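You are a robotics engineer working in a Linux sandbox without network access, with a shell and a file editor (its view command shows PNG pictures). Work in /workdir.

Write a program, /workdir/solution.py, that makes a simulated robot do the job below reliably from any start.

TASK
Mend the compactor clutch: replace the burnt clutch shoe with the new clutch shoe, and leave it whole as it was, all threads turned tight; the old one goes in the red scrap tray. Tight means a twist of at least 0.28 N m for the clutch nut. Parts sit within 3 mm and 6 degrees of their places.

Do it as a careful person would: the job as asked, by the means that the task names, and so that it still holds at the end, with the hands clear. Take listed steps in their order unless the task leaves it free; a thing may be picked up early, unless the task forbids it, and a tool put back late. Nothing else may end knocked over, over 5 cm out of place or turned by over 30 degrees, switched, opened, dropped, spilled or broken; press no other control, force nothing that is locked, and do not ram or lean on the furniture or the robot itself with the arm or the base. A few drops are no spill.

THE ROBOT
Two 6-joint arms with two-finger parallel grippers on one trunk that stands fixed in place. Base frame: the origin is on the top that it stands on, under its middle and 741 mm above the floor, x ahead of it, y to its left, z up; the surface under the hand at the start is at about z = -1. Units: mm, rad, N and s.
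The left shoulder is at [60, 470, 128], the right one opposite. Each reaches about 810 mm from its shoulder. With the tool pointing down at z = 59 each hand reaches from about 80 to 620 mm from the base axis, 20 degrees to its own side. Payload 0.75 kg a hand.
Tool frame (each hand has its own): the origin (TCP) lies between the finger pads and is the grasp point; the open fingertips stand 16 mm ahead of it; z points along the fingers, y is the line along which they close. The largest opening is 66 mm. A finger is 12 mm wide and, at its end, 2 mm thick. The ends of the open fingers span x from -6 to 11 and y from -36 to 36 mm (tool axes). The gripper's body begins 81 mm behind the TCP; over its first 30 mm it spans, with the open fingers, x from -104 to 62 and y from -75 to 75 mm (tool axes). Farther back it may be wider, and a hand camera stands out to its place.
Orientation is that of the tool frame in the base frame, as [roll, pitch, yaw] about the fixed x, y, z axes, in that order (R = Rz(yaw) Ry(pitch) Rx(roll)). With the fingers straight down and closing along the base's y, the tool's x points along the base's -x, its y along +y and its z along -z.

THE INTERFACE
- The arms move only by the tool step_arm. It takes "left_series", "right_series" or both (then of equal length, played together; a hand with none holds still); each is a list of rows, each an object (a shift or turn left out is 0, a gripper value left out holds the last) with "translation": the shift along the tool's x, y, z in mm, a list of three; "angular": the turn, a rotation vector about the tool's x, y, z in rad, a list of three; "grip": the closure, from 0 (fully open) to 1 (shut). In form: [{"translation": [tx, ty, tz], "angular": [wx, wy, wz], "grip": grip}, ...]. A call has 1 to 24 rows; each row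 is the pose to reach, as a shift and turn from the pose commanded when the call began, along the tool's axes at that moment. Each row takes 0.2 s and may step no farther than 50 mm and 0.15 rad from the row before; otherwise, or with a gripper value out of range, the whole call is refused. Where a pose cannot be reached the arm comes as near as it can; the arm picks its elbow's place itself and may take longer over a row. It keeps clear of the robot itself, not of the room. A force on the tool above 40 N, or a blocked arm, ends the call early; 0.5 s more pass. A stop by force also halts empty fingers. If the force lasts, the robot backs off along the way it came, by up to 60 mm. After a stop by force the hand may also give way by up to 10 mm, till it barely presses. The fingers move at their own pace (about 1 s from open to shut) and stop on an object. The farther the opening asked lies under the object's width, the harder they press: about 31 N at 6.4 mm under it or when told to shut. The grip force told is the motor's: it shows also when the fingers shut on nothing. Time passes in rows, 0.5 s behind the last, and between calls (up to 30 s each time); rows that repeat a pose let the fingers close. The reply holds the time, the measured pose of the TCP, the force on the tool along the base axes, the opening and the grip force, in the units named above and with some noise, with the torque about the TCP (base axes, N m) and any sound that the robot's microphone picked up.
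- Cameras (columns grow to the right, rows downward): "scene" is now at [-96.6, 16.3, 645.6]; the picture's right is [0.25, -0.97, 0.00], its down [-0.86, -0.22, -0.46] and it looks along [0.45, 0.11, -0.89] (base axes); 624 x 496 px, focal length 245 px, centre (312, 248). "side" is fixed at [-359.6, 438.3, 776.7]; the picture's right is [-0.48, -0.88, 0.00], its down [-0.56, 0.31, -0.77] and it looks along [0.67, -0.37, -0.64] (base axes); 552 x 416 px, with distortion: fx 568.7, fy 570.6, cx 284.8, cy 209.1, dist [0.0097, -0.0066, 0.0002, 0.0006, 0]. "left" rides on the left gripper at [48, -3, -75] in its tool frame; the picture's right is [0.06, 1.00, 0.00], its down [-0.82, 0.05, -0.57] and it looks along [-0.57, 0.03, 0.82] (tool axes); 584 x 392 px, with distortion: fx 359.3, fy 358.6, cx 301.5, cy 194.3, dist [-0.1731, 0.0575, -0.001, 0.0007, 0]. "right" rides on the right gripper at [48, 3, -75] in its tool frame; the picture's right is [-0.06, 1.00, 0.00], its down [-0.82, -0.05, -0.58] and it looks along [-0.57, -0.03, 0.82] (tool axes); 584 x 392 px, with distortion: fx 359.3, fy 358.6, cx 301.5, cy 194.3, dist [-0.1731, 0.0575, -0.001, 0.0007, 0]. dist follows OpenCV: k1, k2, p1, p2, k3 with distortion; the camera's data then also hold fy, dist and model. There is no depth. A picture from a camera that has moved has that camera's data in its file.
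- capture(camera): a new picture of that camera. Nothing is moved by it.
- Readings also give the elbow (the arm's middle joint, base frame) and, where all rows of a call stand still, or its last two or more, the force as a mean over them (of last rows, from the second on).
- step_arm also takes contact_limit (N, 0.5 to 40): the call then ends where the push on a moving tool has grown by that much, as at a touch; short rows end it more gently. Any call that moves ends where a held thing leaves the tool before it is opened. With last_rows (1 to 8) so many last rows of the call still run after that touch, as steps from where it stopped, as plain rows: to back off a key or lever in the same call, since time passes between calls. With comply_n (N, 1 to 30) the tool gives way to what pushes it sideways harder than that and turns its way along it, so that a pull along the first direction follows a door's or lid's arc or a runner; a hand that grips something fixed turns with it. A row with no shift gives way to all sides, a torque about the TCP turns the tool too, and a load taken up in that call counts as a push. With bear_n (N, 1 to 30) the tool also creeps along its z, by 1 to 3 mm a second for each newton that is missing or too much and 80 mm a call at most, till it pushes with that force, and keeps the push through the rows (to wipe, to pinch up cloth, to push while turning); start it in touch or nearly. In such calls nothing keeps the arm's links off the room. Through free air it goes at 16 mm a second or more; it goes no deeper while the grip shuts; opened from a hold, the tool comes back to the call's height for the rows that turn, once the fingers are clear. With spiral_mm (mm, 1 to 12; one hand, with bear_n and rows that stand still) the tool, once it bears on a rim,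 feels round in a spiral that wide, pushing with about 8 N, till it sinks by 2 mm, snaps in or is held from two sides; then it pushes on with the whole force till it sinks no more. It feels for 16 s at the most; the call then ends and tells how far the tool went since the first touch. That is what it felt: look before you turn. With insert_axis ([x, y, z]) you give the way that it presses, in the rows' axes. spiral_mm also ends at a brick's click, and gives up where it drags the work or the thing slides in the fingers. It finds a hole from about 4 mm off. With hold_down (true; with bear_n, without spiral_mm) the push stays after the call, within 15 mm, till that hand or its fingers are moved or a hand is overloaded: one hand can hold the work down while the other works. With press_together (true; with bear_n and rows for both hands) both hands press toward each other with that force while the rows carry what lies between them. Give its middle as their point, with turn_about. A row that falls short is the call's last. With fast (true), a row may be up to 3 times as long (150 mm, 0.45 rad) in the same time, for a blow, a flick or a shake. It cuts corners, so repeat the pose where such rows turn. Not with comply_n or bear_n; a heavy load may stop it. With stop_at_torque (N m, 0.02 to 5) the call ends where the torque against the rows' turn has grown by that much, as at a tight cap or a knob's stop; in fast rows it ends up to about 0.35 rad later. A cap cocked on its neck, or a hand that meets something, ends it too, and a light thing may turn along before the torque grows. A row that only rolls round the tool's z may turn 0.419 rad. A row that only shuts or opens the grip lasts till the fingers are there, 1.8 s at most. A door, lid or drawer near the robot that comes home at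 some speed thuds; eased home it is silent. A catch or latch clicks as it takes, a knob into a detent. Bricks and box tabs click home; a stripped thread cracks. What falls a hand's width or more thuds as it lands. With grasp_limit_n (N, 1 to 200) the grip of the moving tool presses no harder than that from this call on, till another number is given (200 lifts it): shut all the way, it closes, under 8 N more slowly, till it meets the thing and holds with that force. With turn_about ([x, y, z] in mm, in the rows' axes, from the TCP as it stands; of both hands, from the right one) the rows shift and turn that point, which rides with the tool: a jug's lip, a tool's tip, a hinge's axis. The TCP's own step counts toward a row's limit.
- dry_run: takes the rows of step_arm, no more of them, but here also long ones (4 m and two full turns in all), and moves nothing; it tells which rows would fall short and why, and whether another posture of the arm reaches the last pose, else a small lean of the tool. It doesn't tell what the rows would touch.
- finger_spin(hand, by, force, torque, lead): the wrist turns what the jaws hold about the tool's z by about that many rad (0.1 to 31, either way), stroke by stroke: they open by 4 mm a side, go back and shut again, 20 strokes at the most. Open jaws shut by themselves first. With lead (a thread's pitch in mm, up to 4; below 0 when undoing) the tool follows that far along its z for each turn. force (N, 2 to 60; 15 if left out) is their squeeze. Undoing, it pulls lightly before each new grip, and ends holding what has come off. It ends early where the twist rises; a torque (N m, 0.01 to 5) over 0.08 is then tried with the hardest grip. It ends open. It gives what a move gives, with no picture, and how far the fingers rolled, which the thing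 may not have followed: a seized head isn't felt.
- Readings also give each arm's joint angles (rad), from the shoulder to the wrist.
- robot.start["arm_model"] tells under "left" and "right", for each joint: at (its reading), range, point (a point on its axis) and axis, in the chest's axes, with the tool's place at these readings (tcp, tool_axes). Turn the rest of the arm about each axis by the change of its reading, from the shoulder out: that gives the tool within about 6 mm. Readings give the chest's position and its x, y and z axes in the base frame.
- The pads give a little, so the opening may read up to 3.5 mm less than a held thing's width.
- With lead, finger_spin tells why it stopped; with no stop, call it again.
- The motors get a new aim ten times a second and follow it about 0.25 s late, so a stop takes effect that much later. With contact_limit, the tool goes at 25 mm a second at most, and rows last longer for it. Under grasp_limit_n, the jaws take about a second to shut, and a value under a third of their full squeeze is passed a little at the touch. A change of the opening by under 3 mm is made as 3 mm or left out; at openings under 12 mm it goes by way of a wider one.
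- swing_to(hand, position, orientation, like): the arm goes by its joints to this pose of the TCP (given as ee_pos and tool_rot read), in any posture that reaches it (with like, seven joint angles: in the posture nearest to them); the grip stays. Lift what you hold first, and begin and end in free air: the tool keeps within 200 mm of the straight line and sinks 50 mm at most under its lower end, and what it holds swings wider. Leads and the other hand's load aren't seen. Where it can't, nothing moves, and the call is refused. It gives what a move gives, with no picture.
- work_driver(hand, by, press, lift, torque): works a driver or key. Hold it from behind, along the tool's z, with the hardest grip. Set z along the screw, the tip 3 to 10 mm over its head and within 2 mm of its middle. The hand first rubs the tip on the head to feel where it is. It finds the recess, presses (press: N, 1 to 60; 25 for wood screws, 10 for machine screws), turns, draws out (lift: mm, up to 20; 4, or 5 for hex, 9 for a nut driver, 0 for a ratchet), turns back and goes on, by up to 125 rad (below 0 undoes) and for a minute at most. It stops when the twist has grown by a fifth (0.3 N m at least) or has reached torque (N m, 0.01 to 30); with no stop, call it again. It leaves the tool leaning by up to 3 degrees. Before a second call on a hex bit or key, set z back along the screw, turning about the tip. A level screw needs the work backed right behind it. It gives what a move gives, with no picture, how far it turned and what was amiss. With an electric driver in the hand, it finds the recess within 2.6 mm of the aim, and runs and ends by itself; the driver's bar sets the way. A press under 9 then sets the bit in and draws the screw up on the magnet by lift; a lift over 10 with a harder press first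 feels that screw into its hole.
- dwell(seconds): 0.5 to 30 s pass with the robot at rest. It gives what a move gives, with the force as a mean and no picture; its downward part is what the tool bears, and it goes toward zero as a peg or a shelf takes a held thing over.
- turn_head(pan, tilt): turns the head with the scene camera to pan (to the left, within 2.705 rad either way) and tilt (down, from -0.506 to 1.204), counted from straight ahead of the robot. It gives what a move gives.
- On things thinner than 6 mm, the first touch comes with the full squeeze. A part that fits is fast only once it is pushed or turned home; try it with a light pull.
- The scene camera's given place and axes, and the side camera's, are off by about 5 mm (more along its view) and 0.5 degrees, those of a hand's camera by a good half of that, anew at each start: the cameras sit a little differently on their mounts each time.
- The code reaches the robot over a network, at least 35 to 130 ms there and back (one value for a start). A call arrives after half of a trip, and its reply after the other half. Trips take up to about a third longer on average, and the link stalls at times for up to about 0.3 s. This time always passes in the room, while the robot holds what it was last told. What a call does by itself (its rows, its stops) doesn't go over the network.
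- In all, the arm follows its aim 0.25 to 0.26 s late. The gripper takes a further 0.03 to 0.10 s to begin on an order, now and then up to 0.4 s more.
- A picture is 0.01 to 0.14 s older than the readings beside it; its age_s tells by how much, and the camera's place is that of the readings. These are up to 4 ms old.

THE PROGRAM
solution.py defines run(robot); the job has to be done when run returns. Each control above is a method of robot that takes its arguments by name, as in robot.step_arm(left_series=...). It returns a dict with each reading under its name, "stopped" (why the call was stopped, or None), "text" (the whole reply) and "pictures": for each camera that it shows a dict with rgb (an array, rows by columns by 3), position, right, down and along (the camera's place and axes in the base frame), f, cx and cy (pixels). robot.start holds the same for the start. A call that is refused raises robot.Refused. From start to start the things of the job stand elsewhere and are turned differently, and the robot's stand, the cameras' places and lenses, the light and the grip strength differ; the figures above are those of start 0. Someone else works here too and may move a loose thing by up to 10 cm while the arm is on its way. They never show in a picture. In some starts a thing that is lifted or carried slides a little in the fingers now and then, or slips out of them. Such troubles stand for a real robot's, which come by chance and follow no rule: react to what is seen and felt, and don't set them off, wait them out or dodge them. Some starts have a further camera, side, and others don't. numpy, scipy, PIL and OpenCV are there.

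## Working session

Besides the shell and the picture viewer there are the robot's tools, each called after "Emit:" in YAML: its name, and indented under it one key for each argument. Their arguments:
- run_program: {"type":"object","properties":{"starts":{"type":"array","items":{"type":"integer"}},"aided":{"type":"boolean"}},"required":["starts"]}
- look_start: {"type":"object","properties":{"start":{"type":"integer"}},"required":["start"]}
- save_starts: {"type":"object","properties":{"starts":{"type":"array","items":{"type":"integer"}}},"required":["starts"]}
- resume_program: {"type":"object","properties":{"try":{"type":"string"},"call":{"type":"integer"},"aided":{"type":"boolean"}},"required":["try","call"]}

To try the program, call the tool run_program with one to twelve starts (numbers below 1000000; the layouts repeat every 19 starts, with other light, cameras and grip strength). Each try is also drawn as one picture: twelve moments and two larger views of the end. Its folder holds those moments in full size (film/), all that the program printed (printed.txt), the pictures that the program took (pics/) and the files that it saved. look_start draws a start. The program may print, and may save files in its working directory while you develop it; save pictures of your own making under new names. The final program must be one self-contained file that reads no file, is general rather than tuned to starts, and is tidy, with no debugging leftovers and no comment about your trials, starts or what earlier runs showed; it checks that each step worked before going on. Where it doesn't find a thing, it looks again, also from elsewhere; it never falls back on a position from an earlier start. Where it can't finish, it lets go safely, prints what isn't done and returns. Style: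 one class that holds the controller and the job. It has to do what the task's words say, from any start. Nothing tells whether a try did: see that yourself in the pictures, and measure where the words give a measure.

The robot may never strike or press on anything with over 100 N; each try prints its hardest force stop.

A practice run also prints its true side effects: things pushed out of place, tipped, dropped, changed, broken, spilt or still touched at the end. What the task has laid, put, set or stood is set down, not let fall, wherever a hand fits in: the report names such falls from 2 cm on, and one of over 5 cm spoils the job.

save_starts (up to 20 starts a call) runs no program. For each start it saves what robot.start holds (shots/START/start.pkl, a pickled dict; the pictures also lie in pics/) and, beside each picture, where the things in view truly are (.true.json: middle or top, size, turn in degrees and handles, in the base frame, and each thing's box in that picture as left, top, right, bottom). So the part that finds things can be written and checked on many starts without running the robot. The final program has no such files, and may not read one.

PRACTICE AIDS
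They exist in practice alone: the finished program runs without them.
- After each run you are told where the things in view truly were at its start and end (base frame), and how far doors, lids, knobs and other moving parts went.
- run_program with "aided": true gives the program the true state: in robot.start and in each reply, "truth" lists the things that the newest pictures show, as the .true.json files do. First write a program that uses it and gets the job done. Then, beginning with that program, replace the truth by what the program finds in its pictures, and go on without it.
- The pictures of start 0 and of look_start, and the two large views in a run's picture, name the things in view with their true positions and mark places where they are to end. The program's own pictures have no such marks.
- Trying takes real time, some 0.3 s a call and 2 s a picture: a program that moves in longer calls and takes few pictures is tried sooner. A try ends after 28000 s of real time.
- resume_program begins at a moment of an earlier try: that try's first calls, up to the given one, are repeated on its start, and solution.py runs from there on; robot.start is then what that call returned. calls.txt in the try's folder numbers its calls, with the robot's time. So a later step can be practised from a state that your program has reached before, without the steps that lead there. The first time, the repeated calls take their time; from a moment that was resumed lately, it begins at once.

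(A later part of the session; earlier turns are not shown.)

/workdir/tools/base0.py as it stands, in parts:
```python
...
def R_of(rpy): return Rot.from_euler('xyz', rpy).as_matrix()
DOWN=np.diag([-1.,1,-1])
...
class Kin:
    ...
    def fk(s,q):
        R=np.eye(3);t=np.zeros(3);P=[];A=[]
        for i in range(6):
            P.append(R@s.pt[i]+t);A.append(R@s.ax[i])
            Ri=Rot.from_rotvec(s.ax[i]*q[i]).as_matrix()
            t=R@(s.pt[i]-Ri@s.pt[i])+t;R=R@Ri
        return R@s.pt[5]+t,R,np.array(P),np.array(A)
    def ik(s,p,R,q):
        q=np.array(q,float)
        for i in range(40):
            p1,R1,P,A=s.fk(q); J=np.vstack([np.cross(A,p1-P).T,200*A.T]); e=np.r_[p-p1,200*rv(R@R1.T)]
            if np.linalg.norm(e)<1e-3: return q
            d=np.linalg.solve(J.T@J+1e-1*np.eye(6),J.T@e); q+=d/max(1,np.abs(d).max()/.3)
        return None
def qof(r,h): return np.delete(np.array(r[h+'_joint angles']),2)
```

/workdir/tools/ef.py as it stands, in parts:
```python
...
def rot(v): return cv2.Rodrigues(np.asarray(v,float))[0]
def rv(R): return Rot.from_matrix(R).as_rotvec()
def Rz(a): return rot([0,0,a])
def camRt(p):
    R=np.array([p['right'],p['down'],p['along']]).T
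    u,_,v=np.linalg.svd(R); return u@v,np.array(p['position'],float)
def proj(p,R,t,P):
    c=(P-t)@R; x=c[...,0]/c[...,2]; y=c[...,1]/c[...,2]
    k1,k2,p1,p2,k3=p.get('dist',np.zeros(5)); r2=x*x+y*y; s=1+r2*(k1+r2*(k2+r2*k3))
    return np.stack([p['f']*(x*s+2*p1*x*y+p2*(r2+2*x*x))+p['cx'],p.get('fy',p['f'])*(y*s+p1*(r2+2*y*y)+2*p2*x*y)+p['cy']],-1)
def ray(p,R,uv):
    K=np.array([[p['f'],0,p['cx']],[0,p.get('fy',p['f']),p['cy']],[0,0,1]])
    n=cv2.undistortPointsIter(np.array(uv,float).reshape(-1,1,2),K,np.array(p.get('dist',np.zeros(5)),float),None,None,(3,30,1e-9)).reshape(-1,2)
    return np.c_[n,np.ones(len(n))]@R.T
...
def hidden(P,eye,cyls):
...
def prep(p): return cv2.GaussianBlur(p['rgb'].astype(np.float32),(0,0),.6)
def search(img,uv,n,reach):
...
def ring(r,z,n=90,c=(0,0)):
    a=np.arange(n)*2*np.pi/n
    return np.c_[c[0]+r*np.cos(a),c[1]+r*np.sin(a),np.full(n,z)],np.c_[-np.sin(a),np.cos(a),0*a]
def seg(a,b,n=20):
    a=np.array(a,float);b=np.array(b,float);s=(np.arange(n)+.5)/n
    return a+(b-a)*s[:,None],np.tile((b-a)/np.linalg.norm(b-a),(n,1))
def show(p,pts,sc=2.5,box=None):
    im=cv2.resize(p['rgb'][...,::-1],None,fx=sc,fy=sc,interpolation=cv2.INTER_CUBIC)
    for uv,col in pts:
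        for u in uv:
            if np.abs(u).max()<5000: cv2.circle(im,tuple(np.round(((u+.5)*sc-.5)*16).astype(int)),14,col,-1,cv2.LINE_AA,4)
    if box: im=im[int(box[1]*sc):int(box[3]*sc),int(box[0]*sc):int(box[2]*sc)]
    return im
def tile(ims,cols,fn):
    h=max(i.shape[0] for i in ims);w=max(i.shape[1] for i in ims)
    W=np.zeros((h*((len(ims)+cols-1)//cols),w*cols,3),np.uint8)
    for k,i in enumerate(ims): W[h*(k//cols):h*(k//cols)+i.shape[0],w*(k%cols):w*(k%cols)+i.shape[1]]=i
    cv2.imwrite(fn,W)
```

```bash
cd /workdir; cat > tools/t3.py <<'EOF'
import sys; sys.path.insert(0,'tools')
from ef import *
run=sys.argv[1]
L=pickle.load(open(run+'/log.pkl','rb'))
T={o['name']:o for o in L[0]['truth']}
O=np.array(T['clutch drum']['centre'])-[0,0,79]; yaw=np.radians(T['clutch drum']['yaw']); h=L[0]['cam']
G=dict(rd=54.5,zd=85.9,zd0=50,rs=29,zs=108,zs0=87,rw=19.83,zw=117.2,a=64.95,a2=54.95,hp=10.8,b=52,b2=42,rb=7.95,zb=13.4)
def model(g,eye,plate):
    out=[]
    def add(PT,vis=None): out.append((PT[0],PT[1],np.ones(len(PT[0]),bool) if vis is None else vis))
    def facing(PT): 
        P=PT[0]; return ((eye-P)[:,:2]*P[:,:2]).sum(1)
    x=ring(g['rd'],g['zd'],120); add(x,facing(x)<0)
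    x=ring(g['rd'],g['zd0'],120); add(x,facing(x)>0)
    x=ring(g['rs'],g['zs']); add(x)
    x=ring(g['rw'],g['zw'],60); add(x,facing(x)<0)
    if plate:
        for k in range(4):
            Q=Rz(yaw+k*np.pi/2); a,a2,b,b2=(g['a'],g['a2'],g['b'],g['b2']) if k%2==0 else (g['a2'],g['a'],g['b2'],g['b'])
            n=Q@[1,0,0]; front=(eye-n*a)@n>0
            x=seg([a,-a2+5,g['hp']],[a,a2-5,g['hp']],30); add((x[0]@Q.T,x[1]@Q.T),np.full(30,not front))
            x=ring(g['rb'],g['zb'],30,(b,b2)); add((x[0]@Q.T,x[1]@Q.T))
    P,T,V=[np.concatenate(z) for z in zip(*out)]
    V&=~hidden(P,eye,[(0,0,g['rd'],g['zd0'],g['zd']),(0,0,g['rs'],g['zs0'],g['zs0']+2),(0,0,g['rs'],g['zs']-2,g['zs']),(0,0,g['rw'],g['zs'],g['zw']),(0,0,11,g['zw'],128)])
    return P,T,V
def match(p,R,t,g,reach,plate):
    P,T,V=model(g,t,plate); uv=proj(p,R,t,P); d=proj(p,R,t,P+.1*T)-uv; n=np.c_[-d[:,1],d[:,0]]/np.linalg.norm(d,axis=1)[:,None]
    V&=(uv[:,0]>4)&(uv[:,0]<580)&(uv[:,1]>4)&(uv[:,1]<388)
    V[V]&=fm[uv[V,1].astype(int),uv[V,0].astype(int)]==0
    i=np.where(V)[0]; off,st=search(p['img'],uv[i],n[i],reach); k=st>6
    return P[i[k]],(uv[i]+n[i]*off[:,None])[k],n[i][k]
V=[e for e in L if e['tag']!='grip']
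st=np.array([e['pic']['rgb'].max(2) for e in V]); fm=(np.percentile(st,90,axis=0)<np.percentile(st,90,axis=0)[5:100].mean()*.55).astype(np.uint8); fm[:85]=0; fm[:,205:395]=0
fm=cv2.dilate(fm,np.ones((9,9)))
def upd(R,t,x): 
    Q=rot(x[:3]); c=np.array([0,0,100.]); return Q@R,Q@(t-c)+c+x[3:]
out=[];corr=None;ims=[]
for e in V:
    p=e['pic'];p['img']=prep(p);R0,t0=camRt(p);t0=t0-O
    R,t=(R0,t0) if corr is None else upd(R0,t0,corr)
    best=[];w=15 if corr is None else 6
    for dx in np.arange(-w,w+1,3):
        for dy in np.arange(-w,w+1,3):
            tt=t+[dx,dy,0]; P,m,n=match(p,R,tt,G,6,0)
            r=((proj(p,R,tt,P)-m)*n).sum(1); best.append((np.exp(-r**2/18).sum(),dx,dy))
    _,dx,dy=max(best); t=t+[dx,dy,0]
    for k,reach in enumerate((10,8,6,6,4,3,2,2)):
        P,m,n=match(p,R,t,G,reach,k>2)
        f=lambda x:np.r_[((proj(p,*upd(R,t,x),P)-m)*n).sum(1),x[:3]*[5,5,300 if k<3 else 5]]
        s=least_squares(f,np.zeros(6),loss='cauchy',f_scale=reach/4,x_scale=[.01]*3+[1]*3); R,t=upd(R,t,s.x)
    if corr is None:
        w=rv(R@R0.T); corr=np.r_[w,t-upd(R0,t0,np.r_[w,0,0,0])[1]]
    out.append(dict(tag=e['tag'],R=R,t=t+O,R0=R0,t0=t0+O,read=e['read'],cmd=e['cmd'],med=np.median(np.abs(s.fun)),n=len(P),H=s.jac.T@s.jac,O=O))
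    ims.append(show(p,[(proj(p,R,t,P),(0,255,0))],.6))
    tcp=np.array(e['read'][h+'_ee_pos'])
    if e['tag']!='rand': print(e['tag'],np.degrees(rv(R@R0.T)),'tcp',R@R0.T@(tcp-t0-O)+t+O-tcp,round(out[-1]['med'],2),len(P))
print([round(o['med'],2).item() for o in out[12:]])
tile(ims[11:36],5,'view/a.png')
pickle.dump((h,out),open(run+'/poses.pkl','wb'))
EOF
for s in 18 13 1; do python3 tools/t3.py runs/005_start$s; done
```

```text
j01 [-1.58 -1.85  0.81] tcp [-6.37 -6.98 -2.99] 0.21 266
j0-1 [-1.5  -1.92  0.82] tcp [-6.48 -7.35 -3.24] 0.22 266
j11 [-1.54 -1.95  0.73] tcp [-6.47 -6.95 -3.27] 0.22 266
j1-1 [-1.59 -1.93  0.77] tcp [-6.12 -6.85 -3.21] 0.19 265
j21 [-1.49 -1.95  0.81] tcp [-6.26 -7.14 -3.2 ] 0.24 266
j2-1 [-1.57 -1.88  0.8 ] tcp [-6.17 -7.18 -2.92] 0.22 262
j31 [-1.53 -1.88  0.8 ] tcp [-6.28 -7.07 -3.21] 0.2 268
j3-1 [-1.51 -1.96  0.81] tcp [-6.07 -7.26 -3.01] 0.22 261
j41 [-1.49 -1.91  0.78] tcp [-6.28 -6.84 -3.  ] 0.22 264
j4-1 [-1.53 -1.94  0.79] tcp [-6.34 -6.99 -3.03] 0.19 267
j51 [-1.54 -1.96  0.81] tcp [-6.36 -7.25 -3.16] 0.23 262
j5-1 [-1.48 -1.91  0.83] tcp [-6.1  -7.33 -3.08] 0.21 265
[0.22, 0.21, 0.25, 0.21, 0.25, 0.22, 0.23, 0.73, 0.54, 0.35, 0.3, 0.72, 0.22, 0.19, 0.23, 0.23, 0.21, 0.22, 0.49, 0.25, 0.24, 0.84, 0.21, 0.55, 0.23, 0.21, 0.21, 0.56, 0.24, 0.21, 0.23, 0.2, 0.22, 0.23, 0.44, 0.25]
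j01 [ 1.33  0.65 -3.45] tcp [-5.67  3.18  1.98] 0.18 285
j0-1 [ 1.34  0.69 -3.43] tcp [-5.48  3.26  1.94] 0.2 281
j11 [ 1.33  0.61 -3.43] tcp [-5.44  3.31  1.69] 0.18 270
j1-1 [ 1.37  0.6  -3.44] tcp [-5.52  3.23  1.94] 0.19 281
j21 [ 1.34  0.64 -3.45] tcp [-5.26  3.39  1.84] 0.17 270
j2-1 [ 1.38  0.63 -3.39] tcp [-5.62  3.18  2.16] 0.18 280
j31 [ 1.35  0.69 -3.45] tcp [-5.26  3.17  2.03] 0.19 277
j3-1 [ 1.34  0.63 -3.42] tcp [-5.64  3.24  1.98] 0.18 282
j41 [ 1.37  0.63 -3.44] tcp [-5.33  3.04  1.98] 0.19 283
j4-1 [ 1.35  0.62 -3.41] tcp [-5.48  3.13  1.91] 0.17 282
j51 [ 1.32  0.66 -3.49] tcp [-5.51  3.5   2.02] 0.18 281
j5-1 [ 1.36  0.64 -3.41] tcp [-5.5   3.23  2.02] 0.2 279
[0.19, 0.15, 0.18, 0.16, 0.22, 0.15, 0.14, 0.19, 0.12, 0.19, 0.18, 0.17, 0.18, 0.17, 0.22, 0.13, 0.18, 0.15, 0.18, 0.14, 0.17, 0.21, 0.21, 0.16, 0.19, 0.17, 0.14, 0.21, 0.11, 0.14, 0.12, 0.13, 0.21, 0.13, 0.18, 0.19]
j01 [ 0.07 -3.58 -0.43] tcp [ 0.83  5.93 -4.49] 0.11 281
j0-1 [-0.04 -3.57 -0.43] tcp [ 0.78  5.4  -4.71] 0.13 287
j11 [ 0.04 -3.64 -0.4 ] tcp [ 1.08  6.23 -5.07] 0.12 287
j1-1 [ 0.14 -3.67 -0.46] tcp [ 1.1   6.06 -4.22] 0.12 289
j21 [ 0.04 -3.69 -0.42] tcp [ 1.15  5.82 -4.66] 0.12 284
j2-1 [ 0.08 -3.59 -0.47] tcp [ 0.96  6.32 -4.21] 0.11 288
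j31 [ 0.36 -3.59 -0.45] tcp [ 0.68  6.52 -4.09] 0.12 280
j3-1 [-0.01 -3.75 -0.37] tcp [ 1.63  5.65 -4.59] 0.1 287
j41 [-0.04 -3.59 -0.43] tcp [ 0.88  5.73 -4.55] 0.12 286
j4-1 [ 0.06 -3.57 -0.45] tcp [ 1.07  6.15 -4.62] 0.11 286
j51 [ 0.06 -3.58 -0.43] tcp [ 0.65  5.65 -4.6 ] 0.1 291
j5-1 [ 0.02 -3.58 -0.4 ] tcp [ 0.75  6.12 -4.48] 0.13 279
[0.12, 0.13, 0.1, 0.09, 0.09, 0.09, 0.1, 0.1, 0.1, 0.11, 0.09, 0.08, 0.1, 0.11, 0.1, 0.12, 0.1, 0.1, 0.1, 0.09, 0.09, 0.13, 0.1, 0.1, 0.11, 0.09, 0.09, 0.66, 0.11, 0.08, 0.09, 0.1, 0.11, 0.11, 0.09, 0.12]
```

```bash
cd /workdir; cat > tools/t4.py <<'EOF'
import sys; sys.path.insert(0,'tools')
from ef import *
from base0 import Kin,qof,R_of
for run in sys.argv[1:]:
    h,D=pickle.load(open(run+'/poses.pkl','rb')); K=Kin(h)
    D=[d for d in D if d['med']<.28 and d['n']>150]; print(run,h,len(D))
    e=[]
    for d in D:
        p=np.array(d['read'][h+'_ee_pos']);R=R_of(d['read'][h+'_tool_rot']);q=qof(d['read'],h)
        p1,R1,_,_=K.fk(q); e.append(np.r_[p-p1,np.degrees(rv(R@R1.T)),R.T@(d['t0']-p),rv(R.T@d['R0'])])
    e=np.array(e); print(' fk diff',e.mean(0)[:6],e.std(0)); print(' mount',e.mean(0)[6:].round(4).tolist())
    mt=e.mean(0)[6:9];mR=rot(e.mean(0)[9:])
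    for d in D:
        R=d['R0']@mR.T; p=d['t0']-R@mt; d['q']=K.ik(p,R,qof(d['read'],h))
        p,R,P,A=K.fk(d['q'])
        com=[(P[1]+P[2])/2,(P[2]+P[4])/2,P[4]+(p-P[4])*.45]; m=[.8,.75,.95]
        tau=np.zeros(6)
        for j in range(1,6):
            for k,(c,mm) in enumerate(zip(com,m)):
                if j<=(1,3,5)[k]: tau[j]+=A[j]@np.cross((c-P[j])/1000,[0,0,-9.81*mm])
        d['tau']=tau
    def pred(x,d):
        q=d['q']+x[:6]+x[6:12]*d['tau']+x[25:31]*np.sin(d['q']-D[0]['q'])
        p,R,_,_=K.fk(q); R=R@rot(x[12:15])
        Rc=R@mR; tc=p+R@(mt+x[15:18])
        Q=rot(x[18:21]); c=d['O']+[0,0,100]
        return Q@Rc,Q@(tc-c)+c+x[21:24]
    def res(x,raw=False):
        r=[]
        for d in D:
            R,t=pred(x,d); w=rv(R@d['R'].T); c=d['O']+[0,0,100]
            r.append(np.r_[np.degrees(w),t-(rot(w)@(d['t']-c)+c)])
        r=np.array(r)
        return r if raw else (r/[.08,.08,.1,.3,.3,.3]).ravel()
    for name,sig in dict(off=[.1]*6+[1e-9]*6+[.02]*3+[5]*3+[1e-9,1e-9,.005]+[.3]*3+[1e-9]*7,
                      flex=[.1]*6+[.05]*6+[.02]*3+[5]*3+[1e-9,1e-9,.005]+[.3]*3+[1e-9]*7,
                      flexbase=[.1]*6+[.05]*6+[.02]*3+[5]*3+[.05]*3+[10]*3+[1e-9]*7,
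                      gain=[.1]*6+[.05]*6+[.02]*3+[5]*3+[1e-9,1e-9,.005]+[.3]*3+[1e-9]+[.05]*6).items():
        sig=np.array(sig)
        s=least_squares(lambda y:np.r_[res(y*sig),y],np.zeros(31),loss='soft_l1',f_scale=2,max_nfev=15); x=s.x*sig
        print(' ',name,'rms',res(x,1).std(0),'off',np.degrees(x[:6]),'k',np.degrees(x[7:11]),'\n      cam',np.degrees(x[12:15]),x[15:18],'obj',np.degrees(x[18:21]),x[21:24],'gain',x[25:]*100)
EOF
python3 tools/t4.py runs/005_start{1,13,18}
```

```text
runs/005_start1 right 47
 fk diff [ 0.13 -0.01  0.34  0.02 -0.05 -0.05] [0.24 0.23 0.34 0.06 0.06 0.05 0.2  0.22 0.26 0.   0.   0.  ]
 mount [46.51, 1.5199, -74.314, -0.4681, -0.4965, 1.5758]
  off rms [0.11 0.14 0.2  0.41 0.39 0.5 ] off [ 1.96  0.28 -0.03 -3.13 -1.93  2.03] k [ 0. -0. -0.  0.] 
      cam [ 0.29 -0.17  0.08] [-2.15 -0.88  3.37] obj [-0.    0.   -0.99] [-0.93 -2.73  0.21] gain [-0.  0.  0.  0.  0. -0.]
  flex rms [0.11 0.1  0.2  0.44 0.45 0.44] off [ 1.92 -0.42  2.15 -3.16 -1.73  2.07] k [ 0.04 -0.5   0.84  1.02] 
      cam [ 0.24 -0.16  0.08] [-1.96 -1.05  5.34] obj [-0.   -0.   -0.89] [-0.39 -0.42  0.44] gain [0. 0. 0. 0. 0. 0.]
  flexbase rms [0.1  0.09 0.19 0.43 0.37 0.44] off [ 1.61  0.22  1.03 -3.02 -1.95  2.04] k [-0.01 -0.29  0.63  0.84] 
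      cam [ 0.19 -0.16  0.08] [-2.24 -0.96  6.31] obj [-0.34 -0.04 -0.62] [-3.27 -1.92  1.85] gain [0. 0. 0. 0. 0. 0.]
  gain rms [0.11 0.09 0.16 0.45 0.36 0.42] off [ 1.9  -1.84  2.38 -3.16 -1.65  1.97] k [ 0.26 -0.57 -0.2   0.5 ] 
      cam [ 0.23 -0.15  0.08] [-1.83 -1.1   4.91] obj [ 0.    0.   -0.93] [-0.34 -0.34 -0.  ] gain [-0.34 -2.77 -0.77 -1.65 -1.01 -0.48]
runs/005_start13 right 48
 fk diff [ 0.06  0.07  0.27  0.01 -0.03 -0.06] [0.27 0.26 0.23 0.07 0.05 0.05 0.28 0.23 0.36 0.   0.   0.  ]
 mount [46.5676, 1.4984, -74.3203, -0.4697, -0.4988, 1.5747]
  off rms [0.06 0.1  0.08 0.17 0.29 0.3 ] off [-0.24 -0.49  0.49  0.99 -0.8   2.66] k [ 0.  0. -0. -0.] 
      cam [-0.18  0.06  0.11] [ 3.8   2.13 -1.34] obj [-0.   -0.   -0.16] [-0.43 -0.51 -0.18] gain [ 0.  0.  0.  0.  0. -0.]
  flex rms [0.07 0.09 0.08 0.17 0.2  0.26] off [-0.22 -0.7   0.96  0.96 -0.65  2.64] k [ 0.03 -0.14  0.54  0.37] 
      cam [-0.2   0.09  0.1 ] [ 3.75  2.03 -0.5 ] obj [-0.   -0.   -0.21] [-0.29 -0.31 -0.13] gain [ 0.  0.  0.  0.  0. -0.]
  flexbase rms [0.06 0.09 0.08 0.23 0.53 0.17] off [-0.1  -0.55  1.46  0.88 -0.64  2.6 ] k [ 0.04 -0.25  0.69  0.55] 
      cam [-0.14  0.1   0.1 ] [ 2.99  1.55 -0.17] obj [ 0.34 -0.07 -0.38] [-0.37  0.51  2.07] gain [0. 0. 0. 0. 0. 0.]
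  gain rms [0.09 0.08 0.08 0.28 0.52 0.31] off [-0.25 -0.81  0.26  0.92 -0.53  2.73] k [0.02 0.06 0.15 0.03] 
      cam [-0.23  0.13  0.11] [4.02 2.82 0.29] obj [ 0.    0.   -0.03] [-0.  0. -0.] gain [ 0.94  0.42 -0.   -0.31 -0.31 -0.01]
runs/005_start18 left 38
 fk diff [-0.03 -0.04  0.22 -0.   -0.05  0.04] [0.29 0.22 0.32 0.08 0.05 0.05 0.22 0.23 0.22 0.   0.   0.  ]
 mount [46.212, -2.2542, -74.2697, -0.4896, -0.4618, 1.4603]
  off rms [0.07 0.12 0.1  0.21 0.18 0.16] off [ 1.57  0.17  0.02 -1.52 -2.5   1.44] k [ 0. -0. -0.  0.] 
      cam [-0.35  0.03 -0.06] [2.2  2.81 2.02] obj [-0.    0.    1.28] [-0.48  2.15  0.12] gain [ 0. -0.  0.  0.  0.  0.]
  flex rms [0.09 0.09 0.11 0.22 0.25 0.16] off [ 1.54 -0.34  2.27 -1.57 -2.38  1.7 ] k [ 0.02 -0.52  0.71  0.56] 
      cam [-0.33  0.06 -0.07] [2.39 2.62 3.15] obj [ 0.   -0.    0.95] [-0.15  0.02  0.03] gain [ 0. -0.  0.  0.  0.  0.]
  flexbase rms [0.06 0.09 0.1  0.16 0.14 0.14] off [ 1.2  -0.02  0.51 -1.44 -2.49  1.46] k [-0.02 -0.17  0.4   0.32] 
      cam [-0.3   0.07 -0.06] [2.08 2.8  3.39] obj [ 0.52 -0.01  0.87] [-3.04  1.92 -1.67] gain [0. 0. 0. 0. 0. 0.]
  gain rms [0.13 0.16 0.09 0.32 0.35 0.16] off [ 1.47 -0.13  0.34 -1.52 -2.28  2.45] k [ 0.01 -0.03  0.06 -0.33] 
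      cam [-0.28  0.   -0.1 ] [2.74 1.48 2.66] obj [ 0.   -0.    0.08] [-0.01  0.   -0.  ] gain [-0.22  0.15 -0.3  -0.22 -0.7  -0.21]
```

```bash
cd /workdir
cat > tools/t5.py <<'EOF'
import sys; sys.path.insert(0,'tools')
from ef import *
from base0 import Kin,qof,R_of
for run in sys.argv[1:]:
    h,D=pickle.load(open(run+'/poses.pkl','rb')); K=Kin(h); print(run)
    rows=[];prev=None
    for d in D:
        q=qof(d['read'],h); qc=K.ik(*d['cmd'],q)
        p,R,P,A=K.fk(q)
        com=[(P[1]+P[2])/2,(P[2]+P[4])/2,P[4]+(p-P[4])*.45]; m=[.8,.75,.95]
        tau=np.zeros(6)
        for j in range(1,6):
            for k,(c,mm) in enumerate(zip(com,m)):
                if j<=(1,3,5)[k]: tau[j]+=A[j]@np.cross((c-P[j])/1000,[0,0,-9.81*mm])
        if d['tag']!='rand': print(d['tag'].ljust(5),(1000*(q-qc)).round(0))
        else: rows.append((q-qc,qc-prev,tau))
        prev=qc
    E,M,T=[np.array(x) for x in zip(*rows)]
    for j in range(6):
        for sg in(1,-1):
            k=M[:,j]*sg>.05
            print(' j',j,'dir',sg,'mean %.1f sd %.1f'%(1000*E[k,j].mean(),1000*E[k,j].std()),'slope/Nm %.1f'%(np.polyfit(T[k,j],1000*E[k,j],1)[0] if j in(1,2,4) else 0),'tau %.1f'%T[k,j].mean(),end=' | ')
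        print()
EOF
python3 tools/t5.py runs/005_start{1,13,18}; P=runs/005_start1; python3 - <<'EOF'
import pickle,cv2,sys
sys.path.insert(0,'tools')
from ef import *
L=pickle.load(open('runs/005_start1/log.pkl','rb'))
G=[e for e in L if e['tag']=='grip']; print([e['read']['right_finger_gap'] for e in G])
tile([(255*(e['pic']['rgb'][...,::-1]/255.)**.6).astype('uint8') for e in G],3,'view/a.png')
EOF
```

```text
runs/005_start1
j01   [ 9. -3. -3. -5. -4.  2.]
j0-1  [-7. -3. -3. -5. -0.  2.]
j11   [-4. 14. -3. -3.  1. -0.]
j1-1  [-4. -8.  1. -3.  7. -0.]
j21   [-0. -8. 11. -5.  1.  2.]
j2-1  [-0. -8. -6. -3. -0.  2.]
j31   [-0. -5. -1.  2.  3.  2.]
j3-1  [-0. -3. -1. -9. -2.  2.]
j41   [-0. -3. -1. -5.  7.  2.]
j4-1  [-0. -3. -1. -5. -6.  2.]
j51   [-0. -3. -1. -3. -2. 12.]
j5-1  [-0. -3. -1. -7. -7. -7.]
 j 0 dir 1 mean -2.2 sd 1.5 slope/Nm 0.0 tau 0.0 |  j 0 dir -1 mean 5.9 sd 2.1 slope/Nm 0.0 tau 0.0 | 
 j 1 dir 1 mean -7.4 sd 4.5 slope/Nm 3.2 tau 6.9 |  j 1 dir -1 mean 11.2 sd 7.4 slope/Nm 1.3 tau 5.8 | 
 j 2 dir 1 mean -6.2 sd 4.6 slope/Nm 1.8 tau 3.9 |  j 2 dir -1 mean 12.1 sd 5.7 slope/Nm 16.3 tau 3.8 | 
 j 3 dir 1 mean -3.6 sd 3.3 slope/Nm 0.0 tau -0.1 |  j 3 dir -1 mean -0.7 sd 3.3 slope/Nm 0.0 tau 0.1 | 
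 j 4 dir 1 mean -5.7 sd 3.7 slope/Nm -5.6 tau -0.1 |  j 4 dir -1 mean 1.5 sd 4.8 slope/Nm -5.5 tau 0.0 | 
 j 5 dir 1 mean -7.1 sd 3.0 slope/Nm 0.0 tau 0.0 |  j 5 dir -1 mean 9.0 sd 3.1 slope/Nm 0.0 tau 0.0 | 
runs/005_start13
j01   [  9.   0.  -4. -17.   5.   8.]
j0-1  [ -3.   0.   2. -16.   0.   8.]
j11   [  1.  16.   2. -16.  -2.   8.]
j1-1  [  1.  -5.   3. -14.  -4.   6.]
j21   [  1.   0.  14. -16.   0.   8.]
j2-1  [  1.   0.  -2. -17.   0.   8.]
j31   [ 1.  0.  2. -9. -2.  6.]
j3-1  [  1.   0.   2. -19.   2.   6.]
j41   [  1.   0.   3. -16.   3.   8.]
j4-1  [  1.   0.   3. -14.  -4.   8.]
j51   [  1.   2.   3. -14.   2.  15.]
j5-1  [  1.   2.   3. -16.   0.  -5.]
 j 0 dir 1 mean 0.1 sd 2.3 slope/Nm 0.0 tau 0.0 |  j 0 dir -1 mean 9.7 sd 2.5 slope/Nm 0.0 tau 0.0 | 
 j 1 dir 1 mean -3.9 sd 2.0 slope/Nm 1.2 tau 5.7 |  j 1 dir -1 mean 12.9 sd 6.2 slope/Nm 2.3 tau 4.6 | 
 j 2 dir 1 mean -2.0 sd 4.4 slope/Nm 0.6 tau 3.9 |  j 2 dir -1 mean 17.8 sd 4.0 slope/Nm 0.2 tau 3.8 | 
 j 3 dir 1 mean -16.9 sd 3.0 slope/Nm 0.0 tau -0.1 |  j 3 dir -1 mean -10.8 sd 3.2 slope/Nm 0.0 tau 0.1 | 
 j 4 dir 1 mean -6.6 sd 3.3 slope/Nm -7.2 tau -0.1 |  j 4 dir -1 mean 1.3 sd 3.5 slope/Nm -10.6 tau 0.0 | 
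 j 5 dir 1 mean -3.8 sd 4.2 slope/Nm 0.0 tau 0.0 |  j 5 dir -1 mean 11.6 sd 3.9 slope/Nm 0.0 tau 0.0 | 
runs/005_start18
j01   [  8.   5.   6. -14.  -1.   4.]
j0-1  [ -2.   5.  11. -17.  -5.   6.]
j11   [ -1.  25.  11. -17.  -1.   6.]
j1-1  [ -1.   2.  11. -16.   0.   4.]
j21   [ -1.   7.  18. -14.   0.   4.]
j2-1  [ -1.   7.   9. -14.  -7.   4.]
j31   [ -1.   7.   9. -12.  -3.   6.]
j3-1  [ -1.   7.   9. -19.  -5.   4.]
j41   [ -1.   7.   9. -17.   6.   6.]
j4-1  [ -1.   9.   9. -17.  -1.   6.]
j51   [ -1.   9.   9. -14.   4.  15.]
j5-1  [ -1.   9.   9. -17.  -1.  -4.]
 j 0 dir 1 mean -1.3 sd 3.4 slope/Nm 0.0 tau 0.0 |  j 0 dir -1 mean 9.6 sd 3.8 slope/Nm 0.0 tau 0.0 | 
 j 1 dir 1 mean 2.6 sd 4.4 slope/Nm 3.0 tau 6.5 |  j 1 dir -1 mean 22.4 sd 3.8 slope/Nm 3.7 tau 5.1 | 
 j 2 dir 1 mean -2.2 sd 3.9 slope/Nm 9.1 tau 3.9 |  j 2 dir -1 mean 16.2 sd 6.7 slope/Nm 13.9 tau 3.8 | 
 j 3 dir 1 mean -18.5 sd 3.7 slope/Nm 0.0 tau -0.1 |  j 3 dir -1 mean -10.5 sd 2.9 slope/Nm 0.0 tau 0.1 | 
 j 4 dir 1 mean -5.4 sd 5.3 slope/Nm 0.6 tau -0.1 |  j 4 dir -1 mean 3.5 sd 3.6 slope/Nm 10.2 tau 0.0 | 
 j 5 dir 1 mean -5.5 sd 3.4 slope/Nm 0.0 tau 0.0 |  j 5 dir -1 mean 12.6 sd 4.0 slope/Nm 0.0 tau -0.0 | 
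[52.9, 39.9, 26.0, 13.0, 0.0, 65.9]
```

View /workdir/view/a.png

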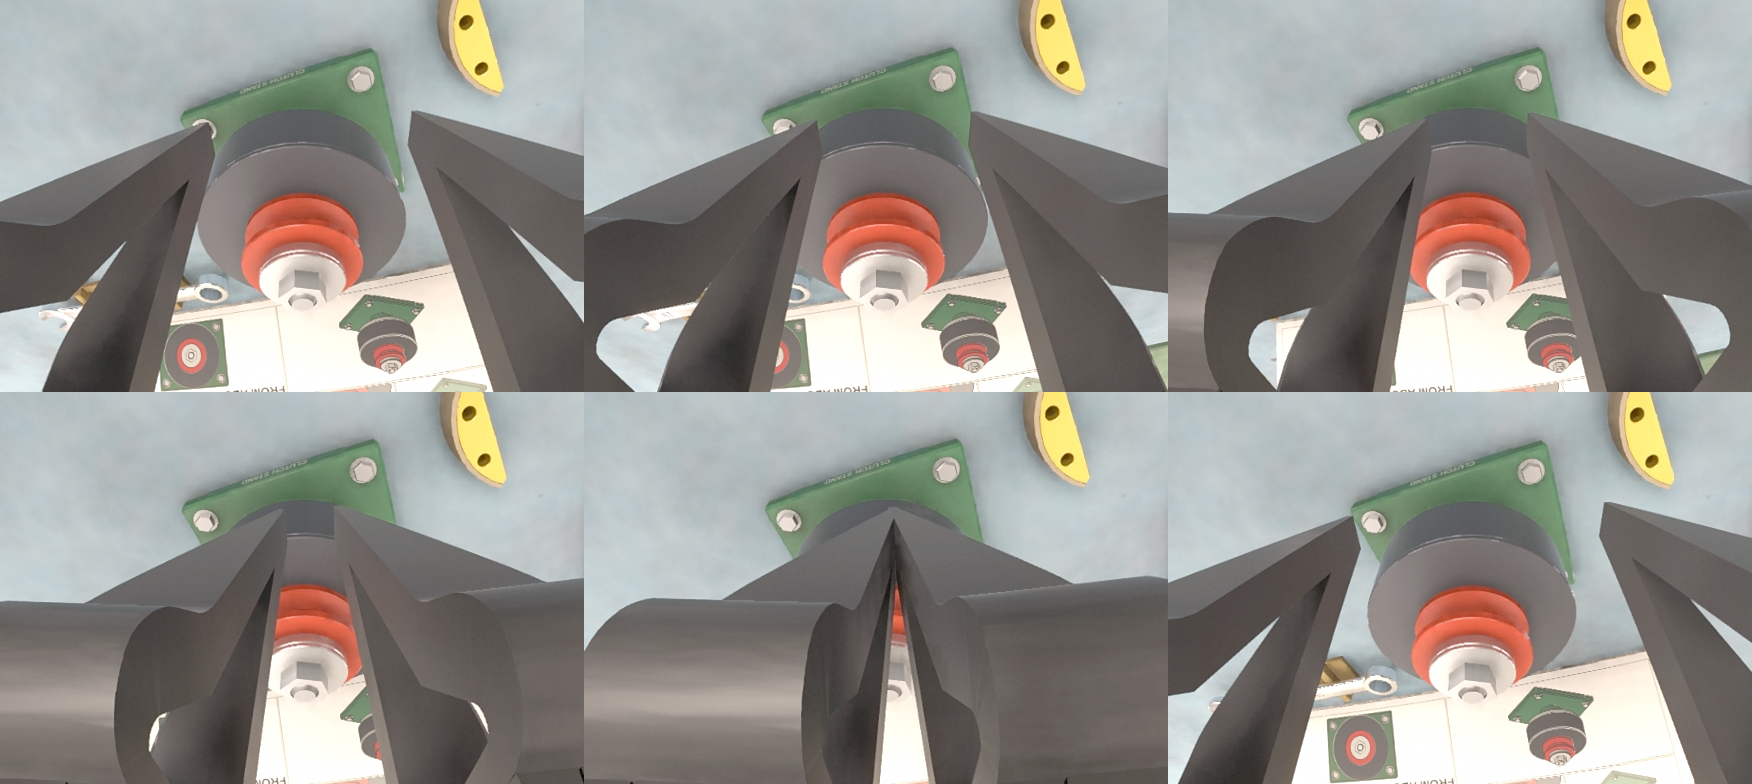

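```bash
cd /workdir
python3 - <<'EOF'
import pickle,cv2,sys
sys.path.insert(0,'tools')
from ef import *
ims=[]
for s,h in((1,'right'),(18,'left')):
    L=pickle.load(open(f'runs/005_start{s}/log.pkl','rb'))
    G=[e for e in L if e['tag']=='grip']
    for e in (G[5],):
        g=(255*(e['pic']['rgb'][...,::-1]/255.)**.55).astype('uint8')
        for x0 in(110,385): ims.append(cv2.resize(g[95:205,x0:x0+110],None,fx=4,fy=4,interpolation=cv2.INTER_CUBIC))
tile(ims,4,'view/a.png')
EOF
```

```text
(no output)
```

View /workdir/view/a.png

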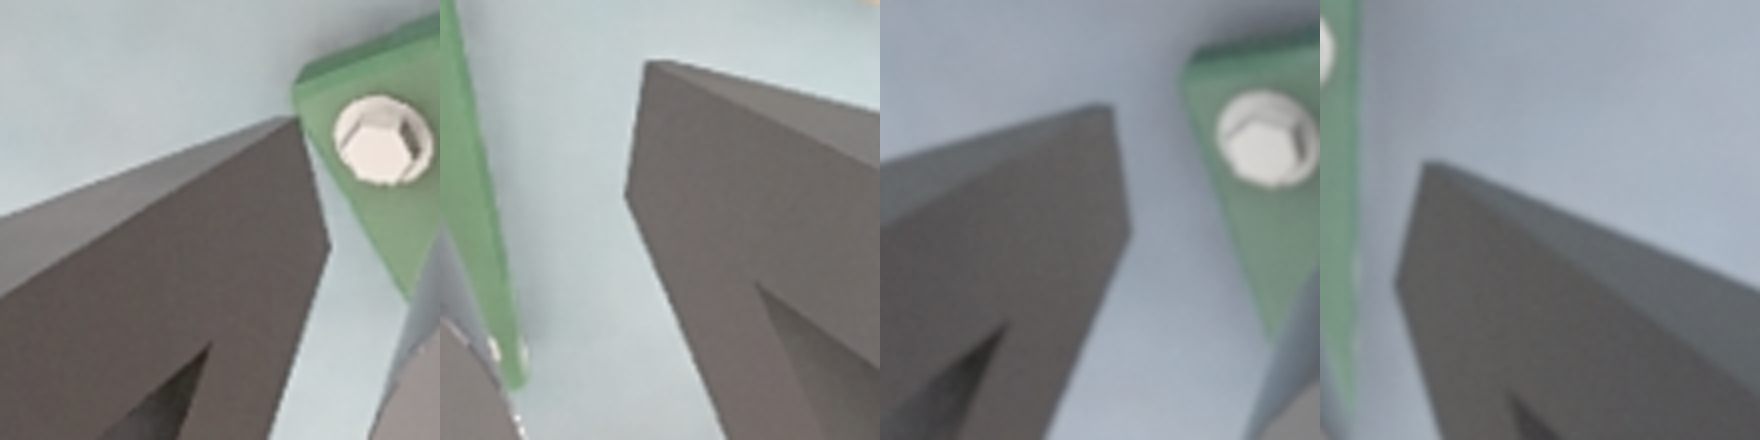

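```bash
cd /workdir; cat > tools/t6.py <<'EOF'
import sys; sys.path.insert(0,'tools')
from ef import *
from base0 import R_of
NOM=dict(right=([46.54,1.51,-74.32],[-0.469,-0.4976,1.5752]),left=([46.21,-2.25,-74.27],[-0.4896,-0.4618,1.4603]))
S=[(1,'right',[.24,-.16,.08],[-2.05,-1,4]),(13,'right',[-.2,.08,.1],[3.77,2.07,-1]),(18,'left',[-.34,.05,-.06],[2.3,2.7,2.6])]
D=[]
for s,h,w,t in S:
    L=pickle.load(open(f'runs/005_start{s}/log.pkl','rb'))
    G=[e for e in L if e['tag']=='grip' and e['read'][h+'_finger_gap']>10]+[e for e in L if e['tag']=='rand'][:4]
    for e in G: e['pic']['img']=prep(e['pic'])
    Q=rot(np.radians(w)); D.append((G,h,Q@rot(NOM[h][1]),Q@(np.array(NOM[h][0])+t)))
G,h,R,t=D[0];p=G[0]['pic']
def ony(uv,y): d=ray(p,R,uv); return t+d*((y-t[1])/d[:,1])[:,None]
print(ony([[185,124.2],[192.5,156.7],[127,385]],-33),ony([[436.7,110.2],[431.3,143.7],[519,385]],33))
# params: P1(x,y,z) P2 PC(x,y at z=-45)  A0(x,y at z=15) A1(x,y at z=-20)
X=np.array([5,0,16,-6,0,16,-13,1.5,5.3,2,13,19.])
def lines(X,gap):
    out=[]
    for sg in(1,-1):
        f=lambda x,y,z:np.array([x,sg*(y+gap/2),z])
        P1,P2,PC,A0,A1=f(*X[:3]),f(*X[3:6]),f(X[6],X[7],-45),f(X[8],X[9],15),f(X[10],X[11],-20)
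        out+=[seg(P1+.15*(P2-P1),P1+.85*(P2-P1),10),seg(P2+.03*(PC-P2),PC,30),seg(A0+.03*(A1-A0),A1,25)]
    return [np.concatenate(z) for z in zip(*out)]
a=ony([[192.5,156.7]],-33)[0];b=ony([[185,124.2]],-33)[0];c=ony([[127,385]],-34.5)[0];c=a+(c-a)*(-45-a[2])/(c[2]-a[2])
X[:8]=[b[0],0,b[2],a[0],0,a[2],c[0],-c[1]-33]
u=ony([[180,124.5]],-35)[0];v=ony([[0,191]],-55)[0];print(u,v)
A0=u+(v-u)*(15-u[2])/(v[2]-u[2]);A1=u+(v-u)*(-20-u[2])/(v[2]-u[2]);X[8:]=[A0[0],-A0[1]-33,A1[0],-A1[1]-33];print(X)
Y=np.zeros((3,6))
for reach in(10,7,5,3,2,2):
    M=[]
    for (G,h,R,t),y in zip(D,Y):
        for e in G:
            p=e['pic'];gap=e['read'][h+'_finger_gap'];P,T=lines(X,gap);R1=rot(y[:3])@R;t1=t+y[3:]
            uv=proj(p,R1,t1,P); d=proj(p,R1,t1,P+.1*T)-uv; n=np.c_[-d[:,1],d[:,0]]/np.linalg.norm(d,axis=1)[:,None]
            i=np.where((uv[:,0]>4)&(uv[:,0]<580)&(uv[:,1]>4)&(uv[:,1]<388))[0]
            off,st=search(p['img'],uv[i],n[i],reach);k=st>8; M.append((i[k],(uv[i]+n[i]*off[:,None])[k],n[i][k]))
    def f(x):
        r=[(x[:12]-X)*.3,[(x[2]-16)*100]];it=iter(M)
        for j,(G,h,R,t) in enumerate(D):
            y=x[12+6*j:][:6]; r.append(y/[.001,.001,.001,.15,.15,5])
            for e in G:
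                i,m,n=next(it); r.append(((proj(e['pic'],rot(y[:3])@R,t+y[3:],lines(x[:12],e['read'][h+'_finger_gap'])[0][i])-m)*n).sum(1)*.5)
        return np.concatenate(r)
    s=least_squares(f,np.r_[X,Y.ravel()],loss='soft_l1',f_scale=reach/8,x_scale=[1]*12+([.01]*3+[1]*3)*3,max_nfev=20); X=s.x[:12];Y=s.x[12:].reshape(3,6)
    print(X,np.median(np.abs(s.fun))*2)
print(np.c_[np.degrees(Y[:,:3]),Y[:,3:]]); print([ (t+y[3:]).round(2) for (G,h,R,t),y in zip(D,Y)])
ims=[]
for (G,h,R,t),y in zip(D,Y):
    for e in (G[2],G[4]): ims.append(show(e['pic'],[(proj(e['pic'],rot(y[:3])@R,t+y[3:],lines(X,e['read'][h+'_finger_gap'])[0]),(0,255,0))],1))
tile(ims,3,'view/a.png')
EOF
python3 tools/t6.py
```

```text
[[  7.89 -33.    17.17]
 [ -1.86 -33.    16.68]
 [-12.95 -33.   -43.16]] [[  8.88  33.    15.  ]
 [ -1.03  33.    15.47]
 [-13.79  33.   -44.89]]
[  7.3  -35.    18.64] [ 15.6  -55.   -23.52]
[  7.89   0.    17.17  -1.86   0.    16.68 -16.21   1.58   8.01   3.73  14.91  20.33]
[  8.02  -0.47  16.    -2.27   0.63  19.26 -18.22   3.31   8.74   3.69  16.03  18.06] 0.19599586216707393
[  8.27  -0.24  16.    -1.34  -0.05  16.56 -22.81   5.75   8.66   3.09  15.81  17.95] 0.12841495690383686
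[  8.3   -0.1   16.    -1.25  -0.13  16.   -23.73   6.23   8.62   2.75  15.7   17.86] 0.12450085585220738
[  8.27  -0.1   16.    -1.26  -0.13  16.   -23.81   6.27   8.66   2.55  15.67  17.87] 0.1193623046024161
[  8.26  -0.1   16.    -1.28  -0.13  16.03 -23.83   6.27   8.7    2.4   15.65  17.93] 0.11791072092125704
[  8.26  -0.1   16.    -1.27  -0.13  16.01 -23.83   6.27   8.69   2.43  15.65  17.91] 0.11609387312974567
[[ 0.1  -0.   -0.01  0.03  0.02 -0.07]
 [ 0.16 -0.    0.13 -0.42 -0.    0.11]
 [ 0.02  0.   -0.36  0.01 -0.06 -0.45]]
[array([ 44.72,   0.88, -70.26]), array([ 49.77,   3.4 , -75.29]), array([ 48.46,  -0.08, -72.16])]
```

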